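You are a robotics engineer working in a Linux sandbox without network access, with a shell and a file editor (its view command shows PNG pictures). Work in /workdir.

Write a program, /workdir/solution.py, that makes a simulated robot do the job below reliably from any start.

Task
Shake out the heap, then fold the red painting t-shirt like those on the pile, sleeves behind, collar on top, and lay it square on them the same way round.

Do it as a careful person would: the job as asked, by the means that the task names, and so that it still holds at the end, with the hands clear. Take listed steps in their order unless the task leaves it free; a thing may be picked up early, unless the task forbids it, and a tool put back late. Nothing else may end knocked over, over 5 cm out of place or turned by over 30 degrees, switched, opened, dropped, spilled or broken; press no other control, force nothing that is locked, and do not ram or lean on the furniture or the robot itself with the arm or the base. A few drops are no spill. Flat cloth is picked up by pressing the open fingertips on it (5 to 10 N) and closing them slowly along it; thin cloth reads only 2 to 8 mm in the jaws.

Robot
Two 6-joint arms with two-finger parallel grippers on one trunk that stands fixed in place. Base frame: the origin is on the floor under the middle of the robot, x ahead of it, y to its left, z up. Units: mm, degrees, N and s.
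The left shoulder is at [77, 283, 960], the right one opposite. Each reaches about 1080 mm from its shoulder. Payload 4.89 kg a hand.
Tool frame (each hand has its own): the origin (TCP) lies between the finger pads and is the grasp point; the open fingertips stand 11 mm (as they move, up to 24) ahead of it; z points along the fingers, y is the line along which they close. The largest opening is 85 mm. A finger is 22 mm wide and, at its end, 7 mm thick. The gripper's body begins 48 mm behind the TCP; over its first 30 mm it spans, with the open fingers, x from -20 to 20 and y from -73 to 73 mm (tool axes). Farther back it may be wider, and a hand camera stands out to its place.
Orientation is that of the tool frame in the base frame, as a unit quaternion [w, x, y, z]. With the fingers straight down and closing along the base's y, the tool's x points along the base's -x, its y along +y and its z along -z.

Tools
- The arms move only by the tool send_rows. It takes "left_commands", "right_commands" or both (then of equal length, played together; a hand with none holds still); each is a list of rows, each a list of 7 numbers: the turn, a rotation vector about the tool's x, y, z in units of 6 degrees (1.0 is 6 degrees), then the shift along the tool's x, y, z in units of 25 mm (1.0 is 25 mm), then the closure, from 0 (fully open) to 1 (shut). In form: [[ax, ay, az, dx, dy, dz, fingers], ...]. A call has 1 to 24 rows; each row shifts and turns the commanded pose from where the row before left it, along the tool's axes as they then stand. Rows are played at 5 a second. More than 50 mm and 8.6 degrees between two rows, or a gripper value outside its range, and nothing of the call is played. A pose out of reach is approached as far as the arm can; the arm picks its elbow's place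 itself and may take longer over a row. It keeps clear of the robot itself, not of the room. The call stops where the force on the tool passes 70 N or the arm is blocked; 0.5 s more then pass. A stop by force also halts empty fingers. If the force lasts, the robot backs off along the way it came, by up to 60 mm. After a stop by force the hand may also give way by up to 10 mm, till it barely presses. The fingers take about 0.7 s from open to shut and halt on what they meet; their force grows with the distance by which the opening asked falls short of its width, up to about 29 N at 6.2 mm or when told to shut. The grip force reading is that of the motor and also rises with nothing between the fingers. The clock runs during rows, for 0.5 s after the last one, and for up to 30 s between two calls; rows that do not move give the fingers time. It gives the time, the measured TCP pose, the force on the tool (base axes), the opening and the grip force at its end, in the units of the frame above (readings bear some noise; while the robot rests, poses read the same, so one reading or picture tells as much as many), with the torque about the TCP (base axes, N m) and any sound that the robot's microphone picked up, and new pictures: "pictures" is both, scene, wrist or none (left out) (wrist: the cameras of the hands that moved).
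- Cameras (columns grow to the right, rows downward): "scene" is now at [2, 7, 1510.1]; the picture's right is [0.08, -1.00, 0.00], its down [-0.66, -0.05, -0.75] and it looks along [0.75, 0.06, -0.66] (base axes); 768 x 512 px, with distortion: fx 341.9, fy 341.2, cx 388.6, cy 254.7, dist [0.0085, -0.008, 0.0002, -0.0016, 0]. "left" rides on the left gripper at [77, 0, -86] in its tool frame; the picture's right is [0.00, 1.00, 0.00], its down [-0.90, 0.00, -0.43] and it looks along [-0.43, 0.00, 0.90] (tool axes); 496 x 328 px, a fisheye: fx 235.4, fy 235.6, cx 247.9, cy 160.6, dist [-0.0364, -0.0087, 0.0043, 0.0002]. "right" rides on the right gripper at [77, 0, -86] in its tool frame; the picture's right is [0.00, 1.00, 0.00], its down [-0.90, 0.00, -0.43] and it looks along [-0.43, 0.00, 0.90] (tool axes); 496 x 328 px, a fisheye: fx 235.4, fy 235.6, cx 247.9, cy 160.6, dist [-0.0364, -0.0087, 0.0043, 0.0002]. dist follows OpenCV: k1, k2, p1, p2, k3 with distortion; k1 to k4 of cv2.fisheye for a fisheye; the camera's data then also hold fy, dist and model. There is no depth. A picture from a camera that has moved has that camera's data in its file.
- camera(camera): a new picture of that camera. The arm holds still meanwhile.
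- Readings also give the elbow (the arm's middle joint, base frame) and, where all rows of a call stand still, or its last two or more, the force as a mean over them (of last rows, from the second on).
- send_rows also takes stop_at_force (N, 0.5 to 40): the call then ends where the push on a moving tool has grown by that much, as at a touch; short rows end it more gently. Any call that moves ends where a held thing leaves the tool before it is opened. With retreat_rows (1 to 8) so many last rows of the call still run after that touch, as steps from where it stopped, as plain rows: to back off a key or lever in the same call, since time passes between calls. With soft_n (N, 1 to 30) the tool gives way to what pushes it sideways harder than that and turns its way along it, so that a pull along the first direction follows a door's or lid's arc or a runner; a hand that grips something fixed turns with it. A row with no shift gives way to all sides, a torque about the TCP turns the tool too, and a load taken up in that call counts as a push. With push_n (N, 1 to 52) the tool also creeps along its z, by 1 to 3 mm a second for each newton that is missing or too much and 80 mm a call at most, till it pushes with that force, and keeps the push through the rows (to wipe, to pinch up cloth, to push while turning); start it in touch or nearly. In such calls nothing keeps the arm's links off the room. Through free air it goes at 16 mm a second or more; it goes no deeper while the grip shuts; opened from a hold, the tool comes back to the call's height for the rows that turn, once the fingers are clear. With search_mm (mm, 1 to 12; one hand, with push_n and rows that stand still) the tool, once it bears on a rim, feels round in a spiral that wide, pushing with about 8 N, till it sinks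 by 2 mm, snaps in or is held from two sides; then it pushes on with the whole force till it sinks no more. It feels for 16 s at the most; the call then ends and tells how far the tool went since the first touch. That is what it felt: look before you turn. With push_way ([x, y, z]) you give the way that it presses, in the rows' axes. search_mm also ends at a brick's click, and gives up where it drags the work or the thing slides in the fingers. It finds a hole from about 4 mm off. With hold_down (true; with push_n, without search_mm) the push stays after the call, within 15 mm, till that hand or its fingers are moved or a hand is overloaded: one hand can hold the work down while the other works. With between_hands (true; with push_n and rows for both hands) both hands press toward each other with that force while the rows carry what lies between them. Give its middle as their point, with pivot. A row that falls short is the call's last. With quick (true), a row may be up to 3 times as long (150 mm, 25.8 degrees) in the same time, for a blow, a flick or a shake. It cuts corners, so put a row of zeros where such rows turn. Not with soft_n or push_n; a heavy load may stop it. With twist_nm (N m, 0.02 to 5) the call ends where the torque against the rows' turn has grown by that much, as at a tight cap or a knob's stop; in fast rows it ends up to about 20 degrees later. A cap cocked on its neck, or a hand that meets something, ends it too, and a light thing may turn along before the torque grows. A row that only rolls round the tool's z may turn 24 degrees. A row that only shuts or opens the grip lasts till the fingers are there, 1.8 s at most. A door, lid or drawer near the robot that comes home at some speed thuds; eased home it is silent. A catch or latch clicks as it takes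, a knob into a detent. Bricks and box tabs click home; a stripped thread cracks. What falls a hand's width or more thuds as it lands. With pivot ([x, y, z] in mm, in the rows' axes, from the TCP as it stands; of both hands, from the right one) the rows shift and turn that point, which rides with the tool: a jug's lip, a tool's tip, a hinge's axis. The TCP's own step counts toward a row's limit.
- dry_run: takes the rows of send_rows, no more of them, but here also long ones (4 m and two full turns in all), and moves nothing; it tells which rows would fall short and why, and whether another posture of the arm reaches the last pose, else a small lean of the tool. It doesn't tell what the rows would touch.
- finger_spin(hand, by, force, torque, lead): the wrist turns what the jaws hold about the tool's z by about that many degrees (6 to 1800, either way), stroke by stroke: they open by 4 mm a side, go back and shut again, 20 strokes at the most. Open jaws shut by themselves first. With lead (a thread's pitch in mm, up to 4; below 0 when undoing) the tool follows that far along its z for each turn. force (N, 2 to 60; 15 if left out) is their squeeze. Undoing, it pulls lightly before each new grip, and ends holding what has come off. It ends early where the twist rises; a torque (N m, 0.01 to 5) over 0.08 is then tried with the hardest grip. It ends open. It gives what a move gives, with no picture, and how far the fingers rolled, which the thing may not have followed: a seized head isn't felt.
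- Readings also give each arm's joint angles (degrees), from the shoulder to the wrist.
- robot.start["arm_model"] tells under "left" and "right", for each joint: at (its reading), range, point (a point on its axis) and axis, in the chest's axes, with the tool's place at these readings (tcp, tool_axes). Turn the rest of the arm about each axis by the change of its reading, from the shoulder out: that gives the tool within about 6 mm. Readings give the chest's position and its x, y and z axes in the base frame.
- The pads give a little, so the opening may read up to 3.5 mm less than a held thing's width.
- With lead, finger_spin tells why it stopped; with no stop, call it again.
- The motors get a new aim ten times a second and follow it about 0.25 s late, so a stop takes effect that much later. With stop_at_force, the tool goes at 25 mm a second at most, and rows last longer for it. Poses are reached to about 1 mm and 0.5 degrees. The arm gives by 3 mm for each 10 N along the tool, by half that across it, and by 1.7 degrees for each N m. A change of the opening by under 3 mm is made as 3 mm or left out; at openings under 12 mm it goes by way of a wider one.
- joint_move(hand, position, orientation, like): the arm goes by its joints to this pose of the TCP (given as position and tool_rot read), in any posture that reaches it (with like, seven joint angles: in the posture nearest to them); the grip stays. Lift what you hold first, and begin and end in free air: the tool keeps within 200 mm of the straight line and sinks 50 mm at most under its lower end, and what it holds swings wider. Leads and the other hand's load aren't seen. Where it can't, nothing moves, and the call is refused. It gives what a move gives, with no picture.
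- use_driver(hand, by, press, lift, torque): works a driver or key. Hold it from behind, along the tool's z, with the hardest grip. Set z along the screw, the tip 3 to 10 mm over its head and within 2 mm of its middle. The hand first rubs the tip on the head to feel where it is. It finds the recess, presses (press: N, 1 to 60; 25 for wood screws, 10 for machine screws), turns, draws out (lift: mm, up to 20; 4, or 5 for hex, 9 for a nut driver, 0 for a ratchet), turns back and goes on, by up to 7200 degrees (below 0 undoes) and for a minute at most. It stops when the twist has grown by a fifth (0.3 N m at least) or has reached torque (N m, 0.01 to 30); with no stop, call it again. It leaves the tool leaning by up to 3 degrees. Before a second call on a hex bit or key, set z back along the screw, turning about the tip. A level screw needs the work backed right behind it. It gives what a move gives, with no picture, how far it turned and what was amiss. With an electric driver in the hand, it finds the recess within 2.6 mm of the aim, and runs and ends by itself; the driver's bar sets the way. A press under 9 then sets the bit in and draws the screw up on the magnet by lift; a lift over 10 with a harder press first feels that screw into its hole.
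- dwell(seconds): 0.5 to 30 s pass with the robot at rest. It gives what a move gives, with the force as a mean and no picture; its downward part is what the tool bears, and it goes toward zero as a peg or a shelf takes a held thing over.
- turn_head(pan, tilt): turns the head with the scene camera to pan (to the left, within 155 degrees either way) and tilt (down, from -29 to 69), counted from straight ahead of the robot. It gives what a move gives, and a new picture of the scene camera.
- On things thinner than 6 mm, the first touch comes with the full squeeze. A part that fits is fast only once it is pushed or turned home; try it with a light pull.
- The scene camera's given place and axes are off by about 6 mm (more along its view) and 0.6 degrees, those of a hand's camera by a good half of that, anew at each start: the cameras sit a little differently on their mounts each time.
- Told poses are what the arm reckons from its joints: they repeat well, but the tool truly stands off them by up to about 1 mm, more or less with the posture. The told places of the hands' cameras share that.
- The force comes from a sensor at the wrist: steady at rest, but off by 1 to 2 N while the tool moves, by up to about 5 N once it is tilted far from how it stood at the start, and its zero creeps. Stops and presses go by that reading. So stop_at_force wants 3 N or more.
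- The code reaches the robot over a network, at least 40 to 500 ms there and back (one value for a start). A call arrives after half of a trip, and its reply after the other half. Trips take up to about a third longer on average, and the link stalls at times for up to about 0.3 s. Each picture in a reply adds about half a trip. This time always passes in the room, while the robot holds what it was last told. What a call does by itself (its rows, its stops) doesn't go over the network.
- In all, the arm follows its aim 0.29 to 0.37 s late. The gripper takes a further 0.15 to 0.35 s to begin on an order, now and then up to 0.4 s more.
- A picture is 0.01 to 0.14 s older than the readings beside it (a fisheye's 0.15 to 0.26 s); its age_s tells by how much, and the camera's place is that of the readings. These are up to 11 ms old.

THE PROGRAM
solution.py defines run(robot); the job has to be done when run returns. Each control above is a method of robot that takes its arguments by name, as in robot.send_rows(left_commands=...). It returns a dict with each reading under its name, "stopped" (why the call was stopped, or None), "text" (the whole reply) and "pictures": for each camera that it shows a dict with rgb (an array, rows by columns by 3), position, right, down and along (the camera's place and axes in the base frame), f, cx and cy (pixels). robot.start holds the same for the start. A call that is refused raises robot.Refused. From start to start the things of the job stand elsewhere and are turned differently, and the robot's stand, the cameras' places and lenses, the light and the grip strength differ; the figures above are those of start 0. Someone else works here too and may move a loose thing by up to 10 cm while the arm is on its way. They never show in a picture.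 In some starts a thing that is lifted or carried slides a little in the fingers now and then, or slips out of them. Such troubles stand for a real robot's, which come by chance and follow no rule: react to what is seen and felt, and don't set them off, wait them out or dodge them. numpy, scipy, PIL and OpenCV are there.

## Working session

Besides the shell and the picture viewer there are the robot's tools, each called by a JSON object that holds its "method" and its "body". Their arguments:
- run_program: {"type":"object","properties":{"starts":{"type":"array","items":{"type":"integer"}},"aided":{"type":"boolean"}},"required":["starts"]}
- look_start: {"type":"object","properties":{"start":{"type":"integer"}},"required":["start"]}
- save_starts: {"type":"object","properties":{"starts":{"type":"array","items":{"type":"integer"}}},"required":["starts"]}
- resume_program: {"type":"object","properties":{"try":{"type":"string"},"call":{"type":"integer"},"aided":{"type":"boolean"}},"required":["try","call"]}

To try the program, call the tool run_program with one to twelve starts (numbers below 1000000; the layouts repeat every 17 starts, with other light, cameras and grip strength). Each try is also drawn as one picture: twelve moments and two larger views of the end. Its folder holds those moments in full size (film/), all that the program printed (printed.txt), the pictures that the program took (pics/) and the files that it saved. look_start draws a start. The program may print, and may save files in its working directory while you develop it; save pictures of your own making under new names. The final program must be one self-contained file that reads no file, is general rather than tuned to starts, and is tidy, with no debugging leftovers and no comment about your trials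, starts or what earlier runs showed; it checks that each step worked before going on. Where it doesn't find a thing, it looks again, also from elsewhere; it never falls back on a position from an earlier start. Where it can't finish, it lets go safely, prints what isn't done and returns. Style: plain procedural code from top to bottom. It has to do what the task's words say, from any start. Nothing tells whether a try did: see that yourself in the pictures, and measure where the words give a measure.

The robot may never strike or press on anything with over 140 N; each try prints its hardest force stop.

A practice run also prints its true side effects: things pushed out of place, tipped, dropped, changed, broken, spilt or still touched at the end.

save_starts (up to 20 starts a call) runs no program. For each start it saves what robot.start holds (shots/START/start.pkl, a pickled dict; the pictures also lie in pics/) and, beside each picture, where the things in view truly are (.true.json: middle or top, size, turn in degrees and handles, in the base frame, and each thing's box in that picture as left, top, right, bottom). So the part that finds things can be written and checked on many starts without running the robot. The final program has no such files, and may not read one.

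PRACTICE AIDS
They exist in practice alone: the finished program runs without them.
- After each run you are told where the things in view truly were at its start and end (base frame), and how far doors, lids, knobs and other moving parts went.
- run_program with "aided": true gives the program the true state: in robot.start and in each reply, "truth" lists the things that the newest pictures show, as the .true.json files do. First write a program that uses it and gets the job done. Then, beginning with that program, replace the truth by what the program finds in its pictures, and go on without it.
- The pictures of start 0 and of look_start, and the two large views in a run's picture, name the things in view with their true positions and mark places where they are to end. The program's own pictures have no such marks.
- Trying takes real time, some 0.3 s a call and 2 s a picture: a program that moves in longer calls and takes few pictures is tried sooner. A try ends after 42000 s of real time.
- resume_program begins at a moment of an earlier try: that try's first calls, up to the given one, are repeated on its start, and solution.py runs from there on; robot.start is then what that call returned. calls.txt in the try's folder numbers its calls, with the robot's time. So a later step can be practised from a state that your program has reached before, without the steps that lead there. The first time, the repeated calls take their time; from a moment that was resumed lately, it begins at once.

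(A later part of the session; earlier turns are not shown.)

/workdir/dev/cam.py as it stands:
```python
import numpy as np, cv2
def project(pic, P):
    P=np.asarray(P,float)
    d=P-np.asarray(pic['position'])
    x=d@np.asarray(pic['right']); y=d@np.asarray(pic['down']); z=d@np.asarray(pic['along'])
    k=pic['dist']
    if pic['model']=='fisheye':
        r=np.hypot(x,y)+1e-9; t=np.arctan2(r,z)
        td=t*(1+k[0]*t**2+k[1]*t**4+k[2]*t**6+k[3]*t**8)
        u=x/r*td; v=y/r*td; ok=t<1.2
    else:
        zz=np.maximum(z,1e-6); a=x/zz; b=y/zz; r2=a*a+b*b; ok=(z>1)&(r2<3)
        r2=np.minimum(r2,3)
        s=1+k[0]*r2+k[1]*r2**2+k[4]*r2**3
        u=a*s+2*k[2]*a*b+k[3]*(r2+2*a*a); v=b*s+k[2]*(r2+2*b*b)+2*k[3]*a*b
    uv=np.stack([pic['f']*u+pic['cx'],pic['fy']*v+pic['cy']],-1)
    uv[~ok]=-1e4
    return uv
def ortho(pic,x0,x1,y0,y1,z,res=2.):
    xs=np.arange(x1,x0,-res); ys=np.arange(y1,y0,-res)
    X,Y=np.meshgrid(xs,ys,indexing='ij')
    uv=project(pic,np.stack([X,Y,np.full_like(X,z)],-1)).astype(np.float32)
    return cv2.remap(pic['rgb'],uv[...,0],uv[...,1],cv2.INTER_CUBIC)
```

```bash
cd /workdir/dev; cat b_see.py
```

```text
# ---------------------------------------------------------------- seeing

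def tints(rgb):
    """Redness, yellowness and brightness, as logarithms so that shade changes them little."""
    logs = np.log(cv2.GaussianBlur(rgb.astype(np.float32), (0, 0), 0.7) + 6.0)
    return logs[..., 0] - logs[..., 1], logs[..., 1] - logs[..., 2], logs[..., 1]


def is_red(rgb):
    red, yellow, _ = tints(rgb)
    return (red > 0.5) & (red - yellow > 0.3) & (rgb[..., 0] > 25)


def disc(radius):
    size = 2 * int(round(radius / CELL)) + 1
    return cv2.getStructuringElement(cv2.MORPH_ELLIPSE, (size, size))


def morph(mask, operation, radius):
    return cv2.morphologyEx(mask.astype(np.uint8), operation, disc(radius)) > 0


def largest(mask):
    """The largest patch of the mask, with its holes filled."""
    outlines = cv2.findContours(mask.astype(np.uint8), cv2.RETR_EXTERNAL, cv2.CHAIN_APPROX_NONE)[0]
    patch = np.zeros(mask.shape, np.uint8)
    if outlines:
        cv2.drawContours(patch, [max(outlines, key=cv2.contourArea)], -1, 1, -1)
    return patch > 0


def points(mask):
    return np.stack([GRID_X[rows], GRID_Y[columns], np.zeros(len(rows))], axis=1)


def from_above(picture, level):
    """The picture redrawn on the table's grid, true for things at this height; black where unseen."""
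    axes = S['turn'].apply(np.array([picture['right'], picture['down'], picture['along']], float))
    camera = in_frame(picture['position'])
    dx, dy = (GRID_X - camera[0]).astype(np.float32)[:, None], (GRID_Y - camera[1]).astype(np.float32)
    x, y, z = [dx * float(axis[0]) + dy * float(axis[1]) + float((level - camera[2]) * axis[2]) for axis in axes]
    k = [float(value) for value in picture['dist']]
    if picture['model'] == 'fisheye':
        r = np.hypot(x, y) + 1e-6
        t = np.arctan2(r, z)
        t2 = t * t
        scale = t * (1 + t2 * (k[0] + t2 * (k[1] + t2 * (k[2] + t2 * k[3])))) / r
        u, v, seen = x * scale, y * scale, t < 1.05
    else:
        a, b = x / np.maximum(z, 1.0), y / np.maximum(z, 1.0)
        r2 = np.minimum(a * a + b * b, 3.0)
        scale = 1 + r2 * (k[0] + r2 * (k[1] + r2 * k[4]))
        u = a * scale + 2 * k[2] * a * b + k[3] * (r2 + 2 * a * a)
        v = b * scale + k[2] * (r2 + 2 * b * b) + 2 * k[3] * a * b
        seen = r2 < 3.0
    columns = np.where(seen, picture['f'] * u + picture['cx'], -9).astype(np.float32)
    rows = np.where(seen, picture['fy'] * v + picture['cy'], -9).astype(np.float32)
    return cv2.remap(picture['rgb'], columns, rows, cv2.INTER_LINEAR)


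def find_cloth(pictures, level=4.0):
    """The cells that the red shirt covers in any of these pictures."""
    red = np.any([is_red(from_above(picture, level)) for picture in pictures], axis=0)
    cloth = largest(morph(red, cv2.MORPH_CLOSE, 4.0))
    dev_cloth(pictures, level, cloth)  #dev
    if cloth.sum() * CELL ** 2 < 3000.0:
        raise Trouble('the red shirt is not in view')
    return cloth


def find_table(picture):
    """The heading, near right corner and depth of the table under the red heap, or None."""
    heap = largest(is_red(picture['rgb'])).astype(np.uint8)
    if heap.sum() < 300:
        return None
    red, yellow, light = tints(cv2.GaussianBlur(picture['rgb'], (0, 0), 1.2))
    ring = cv2.dilate(heap, np.ones((61, 61), np.uint8)) > cv2.dilate(heap, np.ones((21, 21), np.uint8))
    ring &= yellow >= np.median(yellow[ring])
    red, yellow, shade = [each - np.median(each[ring]) for each in (red, yellow, light)]
    top = (abs(red) < 0.07) & (yellow > -0.11) & (yellow < 0.15) & (shade > -0.6)
    top &= np.hypot(*np.gradient(cv2.GaussianBlur(light, (0, 0), 1.0))) < 0.016
    top = largest(cv2.morphologyEx(top.astype(np.uint8), cv2.MORPH_OPEN, np.ones((5, 5), np.uint8)))
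    top = cv2.dilate(top.astype(np.uint8), np.ones((7, 7), np.uint8))
    if top.sum() < 8000:
        return None
    pixels = cv2.findContours(top, cv2.RETR_EXTERNAL, cv2.CHAIN_APPROX_NONE)[0][0].astype(float)
    lens = np.array([[picture['f'], 0, picture['cx']], [0, picture['fy'], picture['cy']], [0, 0, 1]])
    flat = cv2.undistortPoints(pixels, lens, np.asarray(picture['dist'], float))[:, 0]
    rays = flat[:, :1] * picture['right'] + flat[:, 1:] * picture['down'] + picture['along']
    rim = picture['position'] + rays * (USUAL_TABLE_HEIGHT - picture['position'][2]) / rays[:, 2:]
    fits = []
    for angle in np.arange(-70.0, 30.0, 0.25):
        x, y = rim @ way(angle), rim @ way(angle + 90.0)
        edges = [(x, np.percentile(x, 1)), (x, np.percentile(x, 99)), (y, np.percentile(y, 1))]
        fits.append((sum(np.sum(abs(values - edge) < 8.0) for values, edge in edges), angle, edges))
    _, angle, edges = max(fits, key=lambda fit: fit[0])
    near, far, right = [np.median(values[abs(values - edge) < 12.0]) for values, edge in edges]
    return angle, at(way(angle) * near + way(angle + 90.0) * right, USUAL_TABLE_HEIGHT), far - near


def rectangle(cells):
    """The middle, heading, length and width of the rectangle that fits these cells best."""
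    angle = float(np.degrees(np.angle(-np.sum(((cells - cells.mean(axis=0)) @ [1, 1j, 0]) ** 4)))) / 4
    x, y = [np.percentile(cells @ way(angle + turn), [0.4, 99.6]) for turn in (0.0, 90.0)]
    return way(angle) * x.mean() + way(angle + 90.0) * y.mean(), angle, np.ptp(x) + CELL, np.ptp(y) + CELL


def find_pile(picture, level):
    """The top shirt of the pile: middle, heading of the collar, length and width; or None."""
    view = from_above(picture, level)
    red, yellow, light = tints(view)
    on_table = np.zeros(red.shape, bool)
    on_table[np.ix_(GRID_X > 0, GRID_Y > 0)] = True
    on_table &= morph(view.max(axis=2) > 20, cv2.MORPH_ERODE, 4.0)
    if on_table.sum() < 9000:
        return None
    foreign = np.hypot(red - np.median(red[on_table]), yellow - np.median(yellow[on_table])) > 0.3
    dyed = on_table & foreign & (np.hypot(red, yellow) > 0.22) & ~is_red(view)
    pile = largest(morph(dyed, cv2.MORPH_OPEN, 10.0))
    if pile.sum() * CELL ** 2 < 20000.0:
        return None
    tint = np.median(red[pile]), np.median(yellow[pile])
    alike = morph(pile, cv2.MORPH_DILATE, 90.0) & (view.max(axis=2) > 20) & (np.hypot(red - tint[0], yellow - tint[1]) < 0.25)
    top = largest(morph(morph(alike, cv2.MORPH_CLOSE, 6.0), cv2.MORPH_OPEN, 6.0))
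    middle, angle, along, across = rectangle(points(top))
    inner = morph(top, cv2.MORPH_ERODE, 12.0) & morph(alike, cv2.MORPH_ERODE, 6.0)
    seams = cv2.morphologyEx(cv2.GaussianBlur(light, (0, 0), 1.5), cv2.MORPH_BLACKHAT, disc(16.0))[inner]
    cells = points(inner) - middle
    ends = []
    for turn in (0.0, 90.0, 180.0, 270.0):
        size = (along, across) if turn % 180.0 == 0 else (across, along)
        neck = (cells @ way(angle + turn) > size[0] / 2 - 85.0) & (abs(cells @ way(angle + turn + 90.0)) < 70.0)
        ends.append((np.mean(seams[neck]) if neck.any() else 0.0, wrap(angle + turn), size))
    _, angle, size = max(ends)
    dev_log('pile', middle.round(), angle, np.round(size), [round(float(e[0]), 3) for e in ends], round(top.sum() * CELL ** 2 / size[0] / size[1], 2))  #dev
    return dict(middle=middle, angle=angle, length=size[0], width=size[1], tint=tint)


def corner(cloth, angle):
    """The cloth's farthest point toward this heading, and the heading in which that part points."""
    cells = points(cloth)
    reach = cells @ way(angle)
    tip = cells[reach > reach.max() - 4.0].mean(axis=0)
    near = cells[np.linalg.norm(cells - tip, axis=1) < 60.0]
    return tip, heading(tip - near.mean(axis=0))


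def loose_end(cloth):
    """The end of the largest part that sticks out of a heap, and its heading."""
    cells = points(cloth)
    body = morph(cloth, cv2.MORPH_OPEN, 50.0)
    lobe = largest(morph(cloth & ~body, cv2.MORPH_OPEN, 8.0))
    if not body.any() or lobe.sum() * CELL ** 2 < 500.0:
        middle = cells.mean(axis=0)
        return corner(cloth, heading(cells[np.argmax(np.linalg.norm(cells - middle, axis=1))] - middle))
    part = points(lobe)
    middle = part.mean(axis=0)
    angle = heading(middle - cells[np.linalg.norm(cells - middle, axis=1) < 110.0].mean(axis=0))
    return middle + way(angle) * np.percentile((part - middle) @ way(angle), 98), angle


def hem_corners(cloth, angle):
    """The left and right corner of a straight, square end toward this heading; or None."""
    left, right = corner(cloth, angle + 45.0)[0], corner(cloth, angle - 45.0)[0]
    width, outward = length(left - right), heading(left - right) - 90.0
    cells = points(cloth) - (left + right) / 2
    cells = cells[cells @ way(outward) > -170.0]
    inside = np.sum((cells @ way(outward) < 5.0) & (abs(cells @ way(outward + 90.0)) < width / 2 + 5.0))
    match = inside / (len(cells) + width * 170.0 / CELL ** 2 - inside + 1.0)
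    dev_log('hem', left.round(), right.round(), round(width), round(match, 2))  #dev
    return (left, right) if width > 260.0 and match > 0.8 else None


def paint_spots(pictures, cloth):
    """How many light spots of paint show on the cloth; they are on the shirt's front."""
    inner = morph(cloth, cv2.MORPH_ERODE, 14.0)
    counts = []
    for picture in pictures:
        view = from_above(picture, 4.0)
        red, light = is_red(view), tints(view)[2]
        if np.sum(inner & red) > 500:
            spots = inner & largest(red) & ~red & (light > np.median(light[inner & red]) + 0.35)
            sizes = cv2.connectedComponentsWithStats(spots.astype(np.uint8))[2][1:, 4] * CELL ** 2
            counts.append(int(np.sum((sizes > 12.0) & (sizes < 900.0))))
    return max(counts, default=0)


def measure(cloth, angle, skip=0.0):
    """A lengthwise cloth that points about this way: the middle of its near end, its heading and
    length, and its left and right edge in slices of 10 mm (distance along, left, right).
    The share skip of its length, at the near end, has no say in where its middle line runs."""
    cells = points(cloth)
    origin = cells.mean(axis=0)
    for last in (False, False, True):
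        along, across = (cells - origin) @ way(angle), (cells - origin) @ way(angle + 90.0)
        middle = along[abs(across) < 80.0]
        near, far = np.percentile(middle, 0.5) - CELL, np.percentile(middle, 99.5) + CELL
        slices = np.array([(x - near, np.max(edge), np.min(edge)) for x in np.arange(near + 15.0, far - 10.0, 10.0)
                           for edge in [across[abs(along - x) < 5.0]] if len(edge)])
        origin = origin + way(angle) * near
        if last:
            return origin, angle, far - near, slices
        slices = slices[int(skip * len(slices)):]
        x, y = slices[:, 0], slices[:, 1:].mean(axis=1)
        i, j = np.triu_indices(len(x), len(x) // 3)
        slope = np.median((y[j] - y[i]) / (x[j] - x[i]))
        origin = origin + way(angle + 90.0) * np.median(y - slope * x)
        angle += np.degrees(np.arctan(slope))


def cloth_shift(picture, cloth, point, level):
    """By how much the outline round this point has to be shifted to match a closer picture."""
    row, column = np.searchsorted(GRID_X, point[0]), np.searchsorted(GRID_Y, point[1])
    close = largest(is_red(from_above(picture, level)))
    wide = np.pad(close, 40)[row + 12:row + 69, column + 12:column + 69].astype(np.float32)
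    patch = np.pad(cloth, 40)[row + 20:row + 61, column + 20:column + 61].astype(np.float32)
    steps = np.arange(-8, 9)
    misfit = cv2.matchTemplate(wide, patch, cv2.TM_SQDIFF) / patch.size
    i, j = np.unravel_index(np.argmin(misfit + 0.0007 * (steps[:, None] ** 2 + steps ** 2)), misfit.shape)
    dev_log('shift', steps[i] * CELL, steps[j] * CELL, round(float(misfit[i, j]), 3))  #dev
    return np.array([steps[i], steps[j], 0.0]) * CELL if misfit[i, j] < 0.2 else None
```

```bash
cd /workdir/dev; cat c_steps.py
```

```text
# ---------------------------------------------------------------- handling cloth

def lifted(hands, height=110.0):
    return dict(step=50, **{hand: (at(pose(hand)[0], max(pose(hand)[0][2], height)),) for hand in hands})


def opened(hands, gap=36.0):
    return dict(rows=1, **{hand: (None, None, closure_for(gap)) for hand in hands})


def survey(middle, *before, level=4.0):
    """After these legs, look down on the cloth with both hands' cameras, one from each side."""
    views = {hand: looking(hand, middle + [0.0, 215.0 * SIDE[hand], 0.0], 395.0, tilt=0.0) for hand in HANDS}
    reply = move(*before, dict(step=110, **views), dict(rows=1), pictures='wrist')
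    pictures = [reply['pictures'][hand] for hand in HANDS]
    return find_cloth(pictures, level), pictures


def peer(point, height, *before):
    """After these legs, take a picture with the left hand's camera over this point."""
    views = dict(left=looking('left', point, height), right=parked(), step=110)
    return move(*before, views, dict(rows=1), pictures='wrist')['pictures']['left']


def pinch_pose(hand, point, closing, gap, level, inward):
    """The pose with both fingertips on the cloth, turned and leaning as little as the reach needs.
    Close to the other hand, the fingers lean inward, so that the wrists stay apart."""
    poses = []
    for aside in (0.0, 15.0, -15.0, 30.0, -30.0, 45.0, -45.0, 60.0, -60.0, 90.0):
        yaw = handy_yaw(hand, point, closing + aside)
        toward = yaw if abs(wrap(yaw - (bearing(hand, point) if inward is None else inward))) < 90.0 else yaw + 180.0
        for angle in range(0 if inward is None else 9, 49, 3):
            rot = lean(toward, angle) * down(yaw)
            place = at(point, level + 11.0 * np.sin(np.radians(angle))) - rot.apply([0, 0, finger_length(gap)])
            if all(arm_balls(hand, place - rot.apply([0, 0, back]), rot) is not None for back in (-15.0, 110.0)):
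                poses.append((0.6 * abs(aside) + angle, aside, angle, place, rot))
                break
    if not poses:
        raise Trouble('the cloth is out of reach of the %s hand' % hand)
    dev_log('pose', hand, np.round(point[:2]), 'aside, lean', min(poses, key=lambda each: each[0])[1:3])  #dev
    return min(poses, key=lambda each: each[0])[1:]


def inward_headings(places):
    """For hands that work close together, the heading from each to the other."""
    if len(places) < 2 or length(places['left'] - places['right']) > 230.0:
        return dict.fromkeys(places)
    return dict(left=heading(places['right'] - places['left']), right=heading(places['left'] - places['right']))


def pinch(cloth, targets, gap=45.0, level=6.0, **others):
    """Pinch up the cloth at hand: (point, closing heading). Tells by how much each hand is turned aside."""
    inward = inward_headings({hand: point for hand, (point, _) in targets.items()})
    aside, cells = {}, points(cloth)
    for attempt in range(3):
        poses = {hand: pinch_pose(hand, *target, gap, level, inward[hand]) for hand, target in targets.items()}
        above = {hand: (place - rot.apply([0, 0, 110.0]), rot, closure_for(gap)) for hand, (_, _, place, rot) in poses.items()}
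        again = [opened(targets, gap), lifted(targets, 70.0)] if attempt else []
        reply = move(*again, dict(step=110, **above, **others), dict(rows=1), pictures='wrist')
        near, touch = {}, {}
        for hand, (aside[hand], _, place, rot) in poses.items():
            shift = cloth_shift(reply['pictures'][hand], cloth, targets[hand][0], min(level, 12.0))
            shift = np.zeros(3) if shift is None else shift  #dev
            if shift is None:
                raise Trouble('the cloth is no longer where it was seen')
            near[hand], touch[hand] = (place + shift - rot.apply([0, 0, 18.0]),), (place + shift,)
        move(dict(step=48, **near), dict(step=18, **touch))
        upright = [hand for hand in targets if poses[hand][1] < 10]
        for hands in [upright] + [[hand] for hand in targets if hand not in upright]:
            if hands:
                press = {} if hands is upright else dict(push_way=poses[hands[0]][3].inv().apply(-UP).tolist())
                call('send_rows', push_n=OPT['push_n'], pictures='none', **press,
                     **{hand + '_commands': [[0, 0, 0, 0, 0, 0, 1.0]] for hand in hands})
        for hand in targets:
            S['pressed'][hand], S['closure'][hand] = 4.0, 1.0
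        targets = {hand: (point + 8.0 * unit(cells[np.linalg.norm(cells - point, axis=1) < 70.0].mean(axis=0) - point), closing)
                   for hand, (point, closing) in targets.items() if not holds(hand)}
        if not targets:
            return aside
        dev_log('MISSED', list(targets))  #dev
    raise Trouble('the fingers did not catch the cloth')


def holds(hand):
    return S['closure'][hand] == 1.0 and S['now'][hand + '_finger_gap'] > 0.8


def check_hold(hands):
    for hand in hands:
        if not holds(hand):
            raise Trouble('the cloth slipped from the %s hand' % hand)


def letting_go():
    """Legs that bring what the hands hold down onto the table, open them and lift them."""
    high = [hand for hand in HANDS if holds(hand) and pose(hand)[0][2] > 140.0]
    if not high:
        return [opened(HANDS), lifted(HANDS, 150.0)]
    shift = [S['near'] + 150.0, 265.0, 0.0] - (pose('left')[0] + pose('right')[0]) / 2 if len(high) == 2 or \
        length(pose('left')[0] - pose('right')[0]) < 520.0 else np.zeros(3)
    return [dict(step=60, **{hand: (at(pose(hand)[0] + shift, 140.0),) for hand in HANDS}), opened(HANDS), lifted(HANDS, 200.0)]


def side_by_side(middle, angle, span, yaws, tilt=0.0, **pace):
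    """A leg that puts the hands on either side of this point, across this heading."""
    return dict(**pace, **{hand: (middle + way(angle + 90.0) * SIDE[hand] * span / 2, lean(angle, tilt) * down(yaws[hand]))
                           for hand in HANDS})


def carried_yaws(middle, angle, span):
    """The yaws with which the hands hold the cloth as they do now, when they stand across this heading."""
    turn = wrap(angle + 90.0 - heading(pose('left')[0] - pose('right')[0]))
    yaws = {}
    for hand in HANDS:
        easy = easy_yaw(hand, middle + way(angle + 90.0) * SIDE[hand] * span / 2)
        yaws[hand] = easy + np.clip(wrap(yaw_of(hand) + turn - easy), -145.0, 145.0)
    return yaws


def raised(hands, height):
    return dict(step=45, **{hand: (pose(hand)[0] + UP * height,) for hand in hands})


def swing_and_lay(middle):
    """Lift the cloth by both hands, swing it out and lay it down beyond the hands. Then look at it."""
    span = min(length(pose('left')[0] - pose('right')[0]) - 10.0, OPT['span'])
    yaws = carried_yaws(middle, 0.0, span)

    def both(ahead, z, tilt, **pace):
        return side_by_side(middle + [ahead, 0.0, z], 0.0, span, yaws, tilt, **pace)

    top, fast, out = 423.0, dict(step=149, turn=25), 285.0
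    while out > 200.0 and any(distance(hand, both(out, top, 0.0)[hand][0]) > 980.0 for hand in HANDS):
        out -= 5.0
    move(raised(HANDS, 40.0), both(out, top, 30.0, step=70), dict(rows=2),
         both(out - 285.0, top, 0.0, rows=2, **fast), dict(rows=1),
         both(out, top + 10.0, 30.0, rows=2, **fast), dict(rows=1),
         both(out * 0.84, top - 265.0, 25.0, rows=2, **fast), both(out * 0.56, 70.0, 16.0, **fast),
         both(55.0, 44.0, 6.0, **fast), both(0.0, 34.0, 0.0, step=35))
    check_hold(HANDS)
    return survey(middle + [200.0, 0.0, 0.0], opened(HANDS), lifted(HANDS))


def laying_poses(ends, toward, yaws, level, tilt, stroke):
    """The poses in which to let go of edges that were drawn toward this heading: the fingers
    point back along the cloth, as far as the arms allow."""
    inward, poses = inward_headings(ends), {}
    for hand, end in ends.items():
        upright = down(yaws[hand]) if inward[hand] is None else lean(inward[hand], 10.0) * down(yaws[hand])
        last = at(end + way(toward) * stroke, level + 30.0)
        for angle in np.arange(tilt, -1.0, -5.0):
            rot = lean(toward + 180.0, angle) * upright
            back = last - rot.apply([0, 0, 85.0])
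            if distance(hand, last - rot.apply([0, 0, 266.0])) > 295.0 and arm_balls(hand, back, rot) is not None \
                    and kept_clear(hand, back, rot)[0] > back[0] - 10.0:
                break
        rot = lean(bearing(hand, end), lean_to_reach(hand, last - way(bearing(hand, end)) * 8.0, rot)) * rot
        slant = np.degrees(np.arccos(-rot.apply([0, 0, 1])[2]))
        dev_log('lay', hand, np.round(end[:2]), 'fingers', rot.apply([0, 0, 1]).round(2))  #dev
        poses[hand] = (at(end, level + 0.4 * slant) - rot.apply([0, 0, finger_length(0.0)]), rot)
    return poses


def stroke_and_leave(poses, stroke):
    """Legs that let go of the edges, stroke them flat and withdraw the fingers."""
    return [opened(poses), dict(step=18, **{hand: (place + stroke,) for hand, (place, _) in poses.items()}),
            dict(step=45, **{hand: (place + stroke - rot.apply([0, 0, 85.0]),) for hand, (place, rot) in poses.items()})]


def turn_over(ends, toward, height, aside, level, tilt=35.0, stroke=28.0):
    """Legs that carry the held edges over in an arc to their ends and leave them there."""
    finals = laying_poses(ends, toward, {hand: yaw_of(hand) - 2.0 * aside[hand] for hand in ends}, level, tilt, stroke)
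    legs = []
    for t in np.arange(1, 10) / 9:
        s = 0.5 * t + 0.25 * (1 - np.cos(np.pi * t))
        legs.append(dict(step=100))
        for hand, (place, rot) in finals.items():
            start = pose(hand)
            turning = Slerp([0, 1], Rotation.concatenate([start[1], rot]))
            legs[-1][hand] = (start[0] + (place - start[0]) * s + UP * height * max(np.sin(np.pi * t), 0.0) ** 0.8, turning(s))
    return legs + stroke_and_leave(finals, way(toward) * stroke)


# ---------------------------------------------------------------- sliding the pile

def curve(start, end, toward, step):
    """Poses (point, heading) between two, moving always toward their heading plus this angle."""
    size = length(end[0] - start[0])
    knots = np.array([start[0], start[0] + way(start[1] + toward) * size / 3, end[0] - way(end[1] + toward) * size / 3, end[0]])
    poses = []
    for t in np.linspace(0.0, 1.0, int(size / step) + 2):
        point = np.array([(1 - t) ** 3, 3 * t * (1 - t) ** 2, 3 * t * t * (1 - t), t ** 3]) @ knots
        speed = np.array([(1 - t) ** 2, 2 * t * (1 - t), t * t]) @ np.diff(knots, axis=0)
        poses.append((point, start[1] + wrap(heading(speed) - toward - start[1])))
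    return poses


def outline(middle, angle, along, across):
    return np.array([middle + way(angle) * along * i / 2 + way(angle + 90.0) * across * j / 2
                     for i, j in ((1, 1), (1, 0), (1, -1), (-1, -1), (-1, 0), (-1, 1))])


def push_pile(poses, toward):
    """Slide the pile through these poses with the open left fingers. Gives a picture of it afterwards."""
    half = (S['pile']['width'] if toward % 180.0 else S['pile']['length']) / 2 + OPT['half']
    start = poses[0][0] - way(poses[0][1] + toward) * half
    turn = 0.0 if abs(wrap(poses[0][1] + toward - easy_yaw('left', start))) < 155.0 else 180.0

    def behind(middle, angle, back, z, step):
        rot = lean(angle + toward, OPT['pt']) * down(angle + toward + turn)
        tips = at(middle - way(angle + toward) * (half + back), z + 3.0 + 11.0 * np.sin(np.radians(OPT['pt'])))
        return dict(left=(tips - rot.apply([0, 0, finger_length(85.0)]), rot, 0.0), step=step)

    move(behind(*poses[0], 35.0, 150.0, 110), behind(*poses[0], 35.0, 25.0, 45), behind(*poses[0], 30.0, 0.0, 15),
         behind(*poses[0], 0.0, 0.0, 15), *[behind(*each, 0.0, 0.0, 48) for each in poses[1:]], pictures=OPT['push_pics'])
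    return peer(poses[-1][0], 400.0, behind(*poses[-1], 25.0, 10.0, 28), behind(*poses[-1], 35.0, 150.0, 60))


def seen_pile(picture):
    pile = find_pile(picture, S['pile_top'] - 10.0)
    if pile is None:
        raise Trouble('lost sight of the pile')
    return pile['middle'], pile['angle']


def way_to_packet(start, fold, angle):
    """The poses through which the pile slides sideways to just before the fold; None if there is no room."""
    size = S['pile']['length'] + 30.0, S['pile']['width'] + 20.0
    ways = []
    for gap in range(40, 161, 10):
        goal = fold - way(angle) * (gap + size[0] / 2)
        poses = curve(start, (goal, angle), -90.0, OPT['ps'])
        corners = np.concatenate([outline(*each, *size) for each in poses]) - fold
        beside = corners[abs(corners @ way(angle + 90.0)) < 140.0]
        bend = np.max(abs(np.diff([each[1] for each in poses]))) / OPT['ps']
        hands = [distance(hand, goal - way(angle) * 125.0 + way(angle + 90.0) * 100.0 * SIDE[hand]) for hand in HANDS]
        if np.max(beside @ way(angle)) < -15.0 and bend < 0.27 and (gap == 40 or goal[0] > 65.0 and min(hands) > 310.0):
            ways.append((gap + 300.0 * bend, poses))
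    return min(ways, key=lambda each: each[0])[1] if ways else None


def fetch_pile(fold, angle):
    """Slide the pile to just before the folded shirt, where both hands reach it. Tells its pose."""
    now = seen_pile(peer(S['pile']['middle'], 400.0))
    S['home'] = now
    for _ in range(4):
        off = now[0] - fold
        dev_log('fetch: along', round(off @ way(angle)), 'across', round(off @ way(angle + 90.0)), 'turn', round(now[1] - angle))  #dev
        if abs(off @ way(angle + 90.0)) < 45.0:
            return now
        for shift in (0, -30, 30, -60, 60, -90, 90, -120, 120, -150, -180):
            start = now[0] + way(now[1]) * shift, now[1]
            poses = way_to_packet(start, fold, angle)
            if poses:
                break
        else:
            raise Trouble('there is no room to slide the pile')
        dev_log('shift', shift, 'goal', poses[-1])  #dev
        toward = -90.0 if shift == 0 else 0.0 if shift > 0 else 180.0
        if shift:
            poses = curve(now, (start[0] + way(now[1] + toward) * 15.0, now[1]), toward, OPT['ps'])
        now = seen_pile(push_pile(poses, toward))
    raise Trouble('the pile did not slide')


def return_pile(now, see):
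    """Slide the pile back to where it was; see(picture) tells its pose."""
    home = S['home']
    for _ in range(4):
        off, turn = home[0] - now[0], wrap(home[1] - now[1])
        dev_log('return: off', off.round(), 'turn', round(turn))  #dev
        if length(off) < 28.0:
            return now
        along, across = off @ way(now[1] + turn / 2), off @ way(now[1] + turn / 2 + 90.0)
        toward = 90.0 * np.sign(across) if abs(across) > min(abs(along), 100.0) else 90.0 - 90.0 * np.sign(along)
        far, aside = (abs(across), -along * np.sign(across)) if toward % 180.0 else (abs(along), across * np.sign(along))
        turn = np.clip(turn, -far / 6.0, far / 6.0)
        aside = np.clip(aside, -far * far / 2000.0, far * far / 2000.0)
        ahead = now[1] + turn / 2 + toward
< truncated lines 280-299 >
... of the flat shirt is to lie, and the heading of its hem: on the table,
    beside the pile, and neither too far from the arms nor too near them."""
    necks = np.array([[x, y, 0.0] for x in range(10, 281, 10) for y in range(220, 351, 10)])
    places = []
    for angle in range(-28, 13, 4):
        def spot(along, across):
            return necks + way(angle) * along + way(angle + 90.0) * across

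        def reach(along, across):
            return np.array([np.linalg.norm((spot(along, across * SIDE[hand]) - S['base'][hand])[:, :2], axis=1) for hand in HANDS])

        def off_pile(point):
            return np.maximum(abs((point - pile['middle']) @ way(pile['angle'])) - pile['length'] / 2,
                              abs((point - pile['middle']) @ way(pile['angle'] + 90.0)) - pile['width'] / 2)

        far = np.maximum(reach(440.0, 155.0), reach(468.0, 80.0)).max(axis=0)
        near = reach(-35.0, 100.0).min(axis=0)
        lead = (pile['middle'] - spot(70.0, 0.0)) @ way(0.75 * angle + 0.25 * pile['angle'])
        excesses = [(far - 880.0, 0.5), (far - 1020.0, 3), (far - 1050.0, 20), (430.0 - near, 0.5), (325.0 - near, 20),
                    (265.0 - reach(-80.0, 155.0).min(axis=0), 20), (lead - 10.0, 1), (-50.0 - lead, 0.5),
                    (35.0 - spot(48.0, -155.0)[:, 0], 10), (35.0 - spot(48.0, 155.0)[:, 0], 10), (80.0 - spot(70.0, 0.0)[:, 0], 10),
                    (spot(480.0, 80.0)[:, 0] + 100.0 - S['wall'], 3), (25.0 - spot(456.0, -175.0)[:, 1], 10), (20.0 - spot(100.0, -235.0)[:, 1], 5)]
        excesses += [(45.0 - off_pile(spot(*tip)), 5) for tip in ((40.0, 220.0), (134.0, 260.0), (217.0, 207.0), (456.0, 175.0))]
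        cost = sum(np.maximum(excess, 0.0) * weight for excess, weight in excesses) + 2.0 * abs(angle) + 1.5 * abs(angle - pile['angle'])
        places.append((cost.min(), necks[np.argmin(cost)], float(angle)))
    dev_log('place', min(places, key=lambda place: place[0]))  #dev
    return min(places, key=lambda place: place[0])[1:]


def find_work():
    """Find the table, feel its height, and find the pile on it. Tells where the heap lies."""
    picture = S['now']['pictures']['scene']
    set_frame(0.0, [0.0, 0.0, 0.0], 1e4)
    table = find_table(picture)
    for pan, tilt in ((0, 50), (-30, 45), (30, 45), (-60, 40), (60, 40)):
        if table is None:
            picture = call('turn_head', pan=pan, tilt=tilt)['pictures']['scene']
            table = find_table(picture)
    if table is None:
        raise Trouble('found no table with a red shirt on it')
    set_frame(*table)
    heap = points(find_cloth([picture], 50.0)).mean(axis=0)
    move(dict(step=70, **{hand: (pose(hand)[0] - [30.0, 0.0, 55.0],) for hand in HANDS}))
    for y in (650.0, 950.0, 350.0):
        pile = find_pile(peer(np.array([220.0, y, 0.0]), 400.0), 36.0)
        if pile:
            break
    else:
        raise Trouble('found no pile of folded shirts')
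    felt = feel_height(pile['middle'] + [60.0, -235.0, 0.0], 0.0) - 2.0
    dev_log('table felt', round(felt + S['origin'][2], 1))  #dev
    set_frame(table[0], table[1] + UP * felt, table[2])
    S['pile_top'] = 43.0  #dev
    S['pile'] = find_pile(peer(pile['middle'], 400.0, lifted(['left'], 150.0)), S['pile_top'] - 10.0) or pile
    S['near'] = near_line()
    return heap


def shake_out(cloth, tip, angle):
    """Lift the shirt by this tip, shake it, lay it down as a rope and take both its ends."""
    pinch(cloth, dict(left=(tip - way(angle) * 22.0, angle + 90.0)), gap=60.0, level=8.0, right=parked())
    spot = np.array([S['near'] + 130.0, 260.0, 0.0])
    ends = [np.array([x, y, 0.0]) for x in range(45, 300, 10) for y in range(30, 91, 10)]
    end = min(ends, key=lambda end: end[0] + 2.0 * end[1] + 999.0 * (min(distance(hand, end) for hand in HANDS) < 320.0))
    start = np.array([425.0, end[1] + np.sqrt(600.0 ** 2 - (425.0 - end[0]) ** 2), 0.0])
    ahead = unit(end - start)
    rot = down(bearing('left', spot) + np.clip(wrap(yaw_of('left') - bearing('left', spot)), -60.0, 60.0))
    shakes = [dict(left=(at(spot, z),), step=149) for z in (465.0, 605.0, 465.0, 605.0, 465.0, 585.0)]
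    move(dict(left=(at(pose('left')[0] * 0.6 + spot * 0.4, 250.0),), step=70), dict(left=(at(spot, 585.0), rot), step=90), *shakes)
    check_hold(['left'])
    dev_mark('rope')  #dev
    move(dict(left=(at(start, 585.0), lean(0.0, 25.0) * rot), step=65), dict(rows=1),
         *[dict(left=(at(start + ahead * far, z), lean(0.0, tilt) * rot), step=step)
           for far, z, tilt, step in ((20.0, 535.0, 25.0, 55), (280.0, 330.0, 10.0, 70), (480.0, 130.0, 0.0, 75), (600.0, 38.0, 0.0, 55))])
    check_hold(['left'])
    cloth = survey((start + end) / 2, opened(['left']), lifted(['left']), dict(left=(at(start * 0.6 + end * 0.4, 260.0),), step=120))[0]
    take_tips(cloth, corner(cloth, heading(-ahead)), corner(cloth, heading(ahead)))


def take_tips(cloth, *tips):
    tips = [dev_check(hand, *tip, None) for hand, tip in zip(HANDS, tips)]  #dev
    pinch(cloth, {hand: (tip - way(angle) * 24.0, angle + 90.0) for hand, (tip, angle) in zip(HANDS, tips)}, gap=50.0, level=9.0)


def spread_out():
    """Held by two tips, swing the shirt out and take new hold till its hem lies open at the far side."""
    for attempt in range(4):
        middle = np.array([S['near'], 265.0, 0.0])
        middle[0] -= np.clip(distance('right', middle + [300.0, -210.0, 0.0]) - 950.0, 0.0, 20.0)
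        dev_mark('diag' if attempt == 0 else 'sleeves')  #dev
        cloth, pictures = swing_and_lay(middle)
        hem = hem_corners(cloth, 0.0)
        if hem:
            return cloth, pictures, hem
        side = 1.0 if corner(cloth, 0.0)[0][1] > middle[1] else -1.0
        tips = corner(cloth, side * 25.0), corner(cloth, -side * 105.0)
        take_tips(cloth, *(tips if side > 0 else tips[::-1]))
    raise Trouble('the hem did not come to lie open')


def lay_flat(cloth, hem, neck, angle):
    """Lift the shirt by both corners of its hem and lay it down smooth, collar first."""
    across = unit(hem[0] - hem[1])
    outward = heading(across) - 90.0
    pinch(cloth, {hand: (point - across * SIDE[hand] * 20.0 - way(outward) * 13.0, outward) for hand, point in zip(HANDS, hem)})
    dev_mark('flat')  #dev
    span = length(pose('left')[0] - pose('right')[0])
    yaws = carried_yaws(neck + way(angle) * 200.0, angle, span)

    def both(along, z, tilt, step):
        return side_by_side(at(neck + way(angle) * along, z), angle, span, yaws, tilt, step=step)

    top, pace = OPT['top'], OPT['pace']
    shakes = [both(-80.0, top + dz, 0.0, 149) for dz in (-100.0, 20.0, -100.0, 0.0)] if OPT['shake'] else []
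    move(raised(HANDS, 40.0), both(170.0, 330.0, 20.0, 70), both(-80.0, top, 0.0, 70), *shakes, dict(rows=2), pictures=OPT['hang_pics'])
    check_hold(HANDS)
    move(both(-55.0, 460.0, 0.0, 45), both(136.0, 398.0, 22.0, pace), both(247.0, 314.0, 25.0, pace), both(376.0, 177.0, 12.0, pace),
         both(430.0, 75.0, 0.0, 60), both(440.0, 34.0, 0.0, 25))
    check_hold(HANDS)
    return survey(neck + way(angle) * 230.0, opened(HANDS), lifted(HANDS))


def beyond(point, angle):
    """The cells that lie beyond this point toward this heading."""
    ahead = way(angle)
    return (GRID_X[:, None] - point[0]) * ahead[0] + (GRID_Y - point[1]) * ahead[1] > 0


def fold_side(cloth, shape, side, part):
    """Fold the sleeve or the hem of one side of the shirt onto its back."""
    neck, angle, size, slices = shape
    ahead, outward = way(angle), way(angle + 90.0 * side)
    fold = S['pile']['width'] / 2 + OPT['fold']
    if part == 'sleeve':
        tip = corner(cloth & ~beyond(neck + ahead * size * 0.55, angle), angle + 100.0 * side)[0]
        start = tip - outward * 24.0 + ahead * 10.0
        end = start + outward * (2 * fold + 16.0 - (tip + start - 2 * neck) @ outward)
        end += ahead * max(OPT['sleeve_d'] - (end - neck) @ ahead, 0.0)
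    else:
        tip = corner(cloth & beyond(neck + ahead * size * 0.7, angle), angle + 55.0 * side)[0]
        start = tip - outward * 13.0 - ahead * 22.0
        end = neck + ahead * (size - 22.0) + outward * (2 * fold + 10.0 - np.median(slices[-12:, 1] - slices[-12:, 2]) / 2)
    inside = max(18.0 - start[1], 0.0) / abs(outward[1])
    start, end = start - outward * inside, end + outward * inside

    def strain(hand):
        reaches = np.array([distance(hand, start), distance(hand, end - outward * 170.0)])
        return np.sum(np.maximum(reaches - 870.0, 0.0) + 10.0 * np.maximum(310.0 - reaches, 0.0) + 0.1 * abs(reaches - 600.0))

    dev_mark(part + 'RL'[side > 0])  #dev
    hand = min(HANDS, key=strain)
    other = dict(right=parked()) if hand == 'left' else dict(left=(np.array([pose('left')[0][0] - 40.0, max(start[1] + 280.0, end[1] + 380.0), 300.0]),))
    aside = pinch(cloth, {hand: (start, angle + 90.0)}, **other)
    legs = turn_over({hand: end}, angle - 90.0 * side, 22.0 + 0.2 * length(end - start), aside, 17.0)
    return survey(neck + ahead * size / 2, *legs, level=8.0)[0]


def near_corners(cloth, origin, angle, half, inset):
    """For each hand, a point this far inside the cloth's near end and half to the side of its middle."""
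    ahead, left = way(angle), way(angle + 90.0)
    cells = points(cloth) - origin
    return {hand: origin + left * SIDE[hand] * half +
            ahead * (np.percentile(cells[abs(cells @ left - SIDE[hand] * half) < 12.0] @ ahead, 1.0) + inset) for hand in HANDS}


def fold_in_half(cloth, angle):
    """Carry the shoulders over the hem, so that the shirt gets the pile's length with its collar on top."""
    origin, angle, size, slices = measure(cloth, angle)
    dev_shape('strip', origin, angle, size, slices)  #dev
    dev_mark('half')  #dev
    ahead = way(angle)
    grips = near_corners(cloth, origin, angle, OPT['half_b'], OPT['half_in'])
    aside = pinch(cloth, {hand: (point, angle) for hand, point in grips.items()}, gap=OPT['half_gap'], level=11.0)
    far = 2 * (S['pile']['length'] + OPT['longer']) + 7.0 - 0.8 * OPT['half_stroke']
    ends = {hand: point + ahead * (far - 2 * (point - origin) @ ahead) for hand, point in grips.items()}
    back = 0.0
    while any(distance(hand, end + ahead * (OPT['half_stroke'] - back)) > 1055.0 for hand, end in ends.items()):
        back += 10.0
    if back:
        dev_log('back', back)  #dev
        move(raised(HANDS, 12.0), dict(step=30, **{hand: (pose(hand)[0] + UP * 15.0 - ahead * (back + 10.0),) for hand in HANDS}))
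    legs = turn_over({hand: end - ahead * back for hand, end in ends.items()}, angle, OPT['arch'], aside, OPT['half_level'],
                     OPT['half_tilt'], OPT['half_stroke'])
    return find_cloth([peer(origin + ahead * (far * 0.75 - back), 380.0, *legs)], 16.0), angle


def draw_onto_pile(cloth, shape, pile):
    """Pinch both corners of the fold and draw the folded shirt up onto the pile that lies before it."""
    fold, angle, size, slices = shape
    half = max(np.median(slices[:6, 1] - slices[:6, 2]) / 2 - OPT['draw_side'], 76.0)
    grips = near_corners(cloth, fold, angle, half, OPT['draw_in'])
    pinch(cloth, {hand: (point, angle) for hand, point in grips.items()}, gap=OPT['draw_gap'], level=17.0)
    start = at(pose('left')[0] + pose('right')[0], 0.0) / 2
    span = length(pose('left')[0] - pose('right')[0])
    middle, last = pile
    end = middle - way(last) * (size / 2 - OPT['draw_in'] - OPT['draw_short'])
    ends = {hand: end + way(last + 90.0) * SIDE[hand] * half for hand in HANDS}
    finals = laying_poses(ends, last + 180.0, {hand: yaw_of(hand) + last - angle for hand in HANDS}, S['pile_top'] + OPT['draw_level'],
                          OPT['draw_tilt'], OPT['draw_stroke'])
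    legs = [dict(step=25, **{hand: (pose(hand)[0] + UP * 45.0 - way(angle) * 8.0,) for hand in HANDS})]
    path = curve((start, angle), (end, last), 180.0, OPT['draw_step'])
    for t, (point, course) in list(zip(np.linspace(0.0, 1.0, len(path)), path))[1:-1]:
        legs.append(dict(step=100))
        for hand, (place, rot) in finals.items():
            turning = Slerp([0, 1], Rotation.concatenate([pose(hand)[1], rot]))
            height = place[2] + OPT['draw_high'] * min(4.0 * t, 1.0, 1.8 * (1.0 - t))
            legs[-1][hand] = (at(point + way(course + 90.0) * SIDE[hand] * span / 2 + (place - ends[hand]) * t * [1, 1, 0], height), turning(t))
    move(*legs, dict(step=25, **finals), pictures='both')
    check_hold(HANDS)
    dev_mark('laid')  #dev
    picture = peer(middle, 430.0, *stroke_and_leave(finals, way(last + 180.0) * OPT['draw_stroke']))
    return find_cloth([picture], S['pile_top'] + 16.0)


def do_job():
    heap = find_work()
    neck, angle = choose_place(S['pile'])
    dev_mark('heap')  #dev
    tip = None
    for _ in range(3):
        try:
            if tip is None:
                cloth = find_cloth([peer(heap + [40.0, 0.0, 0.0], 345.0)], 10.0)
                tip = loose_end(cloth)
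            shake_out(cloth, *tip)
            cloth, pictures, hem = spread_out()
            dev_log('spots', paint_spots(pictures, cloth))  #dev
            if paint_spots(pictures, cloth) >= 3:
                tip = corner(cloth, 115.0)
                continue
            for _ in range(2):
                cloth, pictures = lay_flat(cloth, hem, neck, angle)
                shape = measure(cloth, angle, 0.52)
                dev_log('spots', paint_spots(pictures, cloth), 'area', cloth.sum() * CELL ** 2)  #dev
                dev_shape('flat', *shape)  #dev
                hem = hem_corners(cloth, angle)
                if shape[2] > 425.0 or not hem:
                    break
            break
        except Trouble as trouble:
            dev_log('TROUBLE', trouble)  #dev
            print(D['tag'], trouble)
            cloth = survey(np.array([S['near'] + 200.0, 265.0, 0.0]), *letting_go())[0]
            tip = loose_end(cloth)
    for side, part in OPT['order']:
        cloth = fold_side(cloth, shape, side, part)
    cloth, angle = fold_in_half(cloth, shape[1])
    shape = measure(cloth, angle)
    dev_shape('packet', *shape)  #dev
    dev_mark('fetch')  #dev
    pile = fetch_pile(*shape[:2])
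    dev_mark('draw')  #dev
    cloth = draw_onto_pile(cloth, shape, pile)
    dev_final(cloth, pile)  #dev
    middle, angle = shirt_pose(cloth, pile[1])
    dev_mark('return')  #dev

    def see(picture):
        moved, turned = shirt_pose(find_cloth([picture], S['pile_top'] + 16.0), S['home'][1])
        return moved + spin(turned - angle).apply(pile[0] - middle), pile[1] + turned - angle

    pile = return_pile(pile, see)
    dev_final(D['cloth'], pile)  #dev


def shirt_pose(cloth, angle):
    middle, turned = rectangle(points(cloth))[:2]
    return middle, angle + (turned - angle + 45.0) % 90.0 - 45.0


def run(robot):
    S.update(robot=robot, now=dict(robot.start), pressed={hand: 0.0 for hand in HANDS},
             closure={hand: max(closure_for(robot.start[hand + '_finger_gap']), 0.0) for hand in HANDS})
    dev_run(do_job)  #dev
```

```bash
cd /workdir/dev; cat z_dev.py v.py mk.sh; cat ov.py; cat kv.py
```

```text
# ---- development hooks
import os,time,pickle,traceback
D={'n':0,'tag':'start'}
OPT=dict(push_n=7.0,span=385.0,half=14.0,pt=8.0,ps=40.0,push_pics='both',top=520.0,pace=70,shake=False,hang_pics='scene',fold=13.0,sleeve_d=70.0,
 half_b=80.0,half_in=16.0,half_gap=50.0,longer=18.0,half_stroke=28.0,half_tilt=35.0,half_level=28.0,arch=130.0,
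 draw_side=22.0,draw_in=20.0,draw_gap=50.0,draw_short=10.0,draw_level=14.0,draw_tilt=35.0,draw_stroke=25.0,draw_step=30.0,draw_high=35.0,
 order=[(-1,'sleeve'),(-1,'hem'),(1,'sleeve'),(1,'hem')])
def dev_log(*a):
    print(*a,file=D['log'],flush=True)
def dev_truth(name='red painting'):
    t=S['now'].get('truth') or []
    return [o for o in t if o['name'].startswith(name)]
def dev_reply(control,arguments,r):
    D['n']+=1; now=S['now']
    extra=[l for l in r['text'].split('\n') if l and not l.startswith(('left_','right_','chest','head pan','time_s','left joints','right joints'))]
    rows=len(arguments.get('left_commands') or arguments.get('right_commands') or [])
    dev_log(f"#{D['n']} {D['tag']} {control[:4]}{rows}{'P' if 'push_n' in arguments else ''} real {time.time()-D['t0']:.0f} sim {now['time_s']}",*[f"{h[0]}:{np.round(pose(h)[0]).astype(int).tolist()} g{now[h+'_finger_gap']} f{now[h+'_grasp_force']} F{np.round(now[h+'_force']).astype(int).tolist()}" for h in HANDS],'STOP '+str(r['stopped']) if r['stopped'] else '',' | '.join(extra)[:200])
    if r.get('pictures'):
        for o in dev_truth():
            dev_log('   T',[np.round(in_frame(k)).astype(int).tolist() for k in o['own_corners']],'neck',np.round(in_frame(o['neck'])).astype(int).tolist(),'open',o['lies_open'],'top',o['top_z']-738)
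        if D['tag'] in('fetch','draw','laid','return','fin'):
            for o in dev_truth('folded'): dev_log('   P',in_frame(o['centre']).round(),round(o['yaw']+90+np.degrees(S['turn'].as_rotvec()[2])))
        if not D.get('fake'): pickle.dump(dict(r,frame=(-np.degrees(S['turn'].as_rotvec()[2]),S['origin'],S['wall'])),open(f"k{D['n']:03d}_{D['tag']}.pkl",'wb'))
def dev_mark(tag): D['tag']=tag
def dev_guard(hand,p,q,need):
    if length(p-q)>1 or need>45: dev_log('   guard',hand,p.round(),(q-p).round(),'lean',need)
def dev_cloth(pictures,level,cloth): D['cloth']=cloth
def dev_check(name,tip,angle,idx):
    o=dev_truth()
    if o and not D.get('fake'):
        K=[in_frame(k) for k in o[0]['own_corners']]; d=[length((k-tip)[:2]) for k in K]
        dev_log('check',name,tip.round(),round(angle),'dist',np.round(d))
    return tip,angle
def dev_shape(name,origin,angle,size,slices):
    dev_log('shape',name,origin.round()[:2],round(angle,1),'len',round(size),'\n     L',slices[::2,1].round().astype(int).tolist(),'\n     R',slices[::2,2].round().astype(int).tolist())
def dev_final(cloth,pile):
    D['tag']='fin'
    m,a,l,w=rectangle(points(cloth)); d=m-pile[0]
    s='final off %.0f %.0f turn %.0f size %.0f x %.0f fill %.2f'%(d@way(pile[1]),d@way(pile[1]+90),wrap(a-pile[1]),l,w,cloth.sum()*CELL**2/l/w)
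    dev_log(s); print(s)
    call('camera',camera='scene')
def dev_run(job):
    D['log']=open('log.txt','w'); D['t0']=time.time(); D['start']=int(os.getcwd().split('start')[-1])
    OPT.update(VARIANTS.get(D['start'],{})); dev_log(OPT)
    try: job()
    except Exception:
        dev_log(traceback.format_exc()); print(D['tag'],traceback.format_exc().strip().split('\n')[-1][:200])
        try: D['tag']='fail'; call('camera',camera='scene')
        except Exception: pass
VARIANTS={51:dict(),
53:dict(shake=True,draw_high=90.,pt=0.),
55:dict(pace=45,half_stroke=0.,draw_stroke=0.),
56:dict(pace=110,arch=180.,draw_in=10.,draw_gap=40.),
57:dict(shake=True,top=560.,half_tilt=0.,draw_tilt=0.,pt=12.),
59:dict(top=480.,half_in=8.,half_gap=40.,draw_gap=70.,draw_in=25.),
60:dict(shake=True,pace=45,arch=90.,draw_high=10.),
61:dict(pace=110,half_level=38.,draw_level=22.,pt=0.),
62:dict(shake=True,draw_in=10.,draw_gap=40.,draw_stroke=12.),
64:dict(),
65:dict(top=560.,order=[(-1,'sleeve'),(1,'sleeve'),(-1,'hem'),(1,'hem')],draw_in=12.,draw_gap=60.),
67:dict(pace=45,half_stroke=15.,draw_tilt=20.,pt=12.)}
#!/bin/bash
cd /workdir/dev; cat "$@" > /workdir/solution.py; python3 -m py_compile /workdir/solution.py; date
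# usage: ov.py run cols width level spec starts...   spec: comma list of tag.i[:cam] or call numbers ; ortho top views in table frame
import sys,glob,pickle,cv2,numpy as np,re,mont
from cam import project
def files(run,s): return sorted(glob.glob(f'/workdir/runs/{run}_start{s}/k*.pkl'))
def top(r,level,cam=None,box=(-60,600,-20,600),res=1.5,centre=None):
    a,o,w=r['frame']; c,s_=np.cos(np.radians(a)),np.sin(np.radians(a))
    xs=np.arange(box[1],box[0],-res); ys=np.arange(box[3],box[2],-res); X,Y=np.meshgrid(xs,ys,indexing='ij')
    P=np.stack([o[0]+c*X-s_*Y,o[1]+s_*X+c*Y,np.full_like(X,738.+level)],-1)
    best=None
    for h,pic in r['pictures'].items():
        if (cam and h!=cam) or (not cam and h=='scene'): continue
        uv=project(pic,P).astype(np.float32); im=cv2.remap(pic['rgb'],uv[...,0],uv[...,1],cv2.INTER_CUBIC)
        d=np.linalg.norm(P-pic['position'],axis=-1)+1e4*((uv[...,1]>215)&(h!='scene')|(uv[...,1]<0)|(uv[...,0]<0))
        if best is None: best,bd=im,d
        else: m=d<bd; best[m]=im[m]; bd=np.minimum(bd,d)
    return best
def pick(run,s,sp):
    fs=files(run,s)
    if sp.isdigit(): f=[x for x in fs if int(x.split('/k')[-1][:3])==int(sp)]; return f[0] if f else None
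    t,i=(sp.split('.')+['0'])[:2]; f=[x for x in fs if x.endswith(f'_{t}.pkl')]
    try: return f[int(i)]
    except IndexError: return None
def label(im,t):
    cv2.putText(im,t,(4,14),0,0.5,(0,0,0),3); cv2.putText(im,t,(4,14),0,0.5,(0,255,255),1); return im
if __name__=='__main__':
    a=sys.argv[1:]; box=(-60,620,-40,600)
    if a[0].startswith('b='): box=[int(v) for v in a.pop(0)[2:].split(',')]
    run,cols,w,level,spec=a[:5]; starts=a[5:] or [re.search(r'start(\d+)',f).group(1) for f in sorted(glob.glob(f'/workdir/runs/{run}_start*'))]
    ims=[]
    for s in starts:
        for sp in spec.split(','):
            t=sp.split(':'); f=pick(run,s,t[0])
            im=top(pickle.load(open(f,'rb')),float(level),t[1] if len(t)>1 else None,box) if f else None
            if im is None: im=np.zeros((box[1]-box[0],box[3]-box[2],3),np.uint8)
            im=cv2.resize(im[:,:,::-1],(int(w),int(int(w)*im.shape[0]/im.shape[1])),interpolation=cv2.INTER_AREA)
            ims.append(label(im,f'{s} {sp}'))
    mont.mont(ims,int(cols),int(w))
import sys,glob,pickle,cv2,numpy as np,re,mont
# usage: kv.py run cols width tag:cam[,tag:cam...] starts...
from cam import *
def load(run,s,tag,i=0):
    f=sorted(glob.glob(f'/workdir/runs/{run}_start{s}/k*_{tag}.pkl'))
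    return pickle.load(open(f[i],'rb')) if len(f)>i and f else None
def redcrop(im,pad=40,asp=1.0):
    f=im.astype(int); m=((f[...,0]>1.6*f[...,1])&(f[...,0]>40)).astype(np.uint8)
    n,lab,st,_=cv2.connectedComponentsWithStats(m)
    if n<2: return im
    x,y,w,h,_=st[1+np.argmax(st[1:,4])]; s=max(w,h)+2*pad; cx,cy=x+w//2,y+h//2
    return cv2.getRectSubPix(im,(int(s),int(s)),(float(cx),float(cy)))
if __name__=='__main__':
    run,cols,w,spec=sys.argv[1:5]; starts=sys.argv[5:] or [re.search(r'start(\d+)',f).group(1) for f in sorted(glob.glob(f'/workdir/runs/{run}_start*'))]
    ims=[]
    for s in starts:
        for sp in spec.split(','):
            t=sp.split(':'); i=0
            if '.' in t[0]: t[0],i=t[0].split('.'); i=int(i)
            r=load(run,s,t[0],i)
            if r is None or t[1] not in r['pictures']: ims.append(np.zeros((10,15,3),np.uint8)); continue
            im=r['pictures'][t[1]]['rgb']
            if len(t)>2: im=redcrop(im,25)
            im=cv2.resize(im[:,:,::-1],(int(w),int(int(w)*im.shape[0]/im.shape[1])),interpolation=cv2.INTER_CUBIC)
            cv2.putText(im,f'{s} {sp}',(4,14),0,0.5,(0,0,0),3); cv2.putText(im,f'{s} {sp}',(4,14),0,0.5,(0,255,255),1)
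            ims.append(im)
    mont.mont(ims,int(cols),int(w))
```

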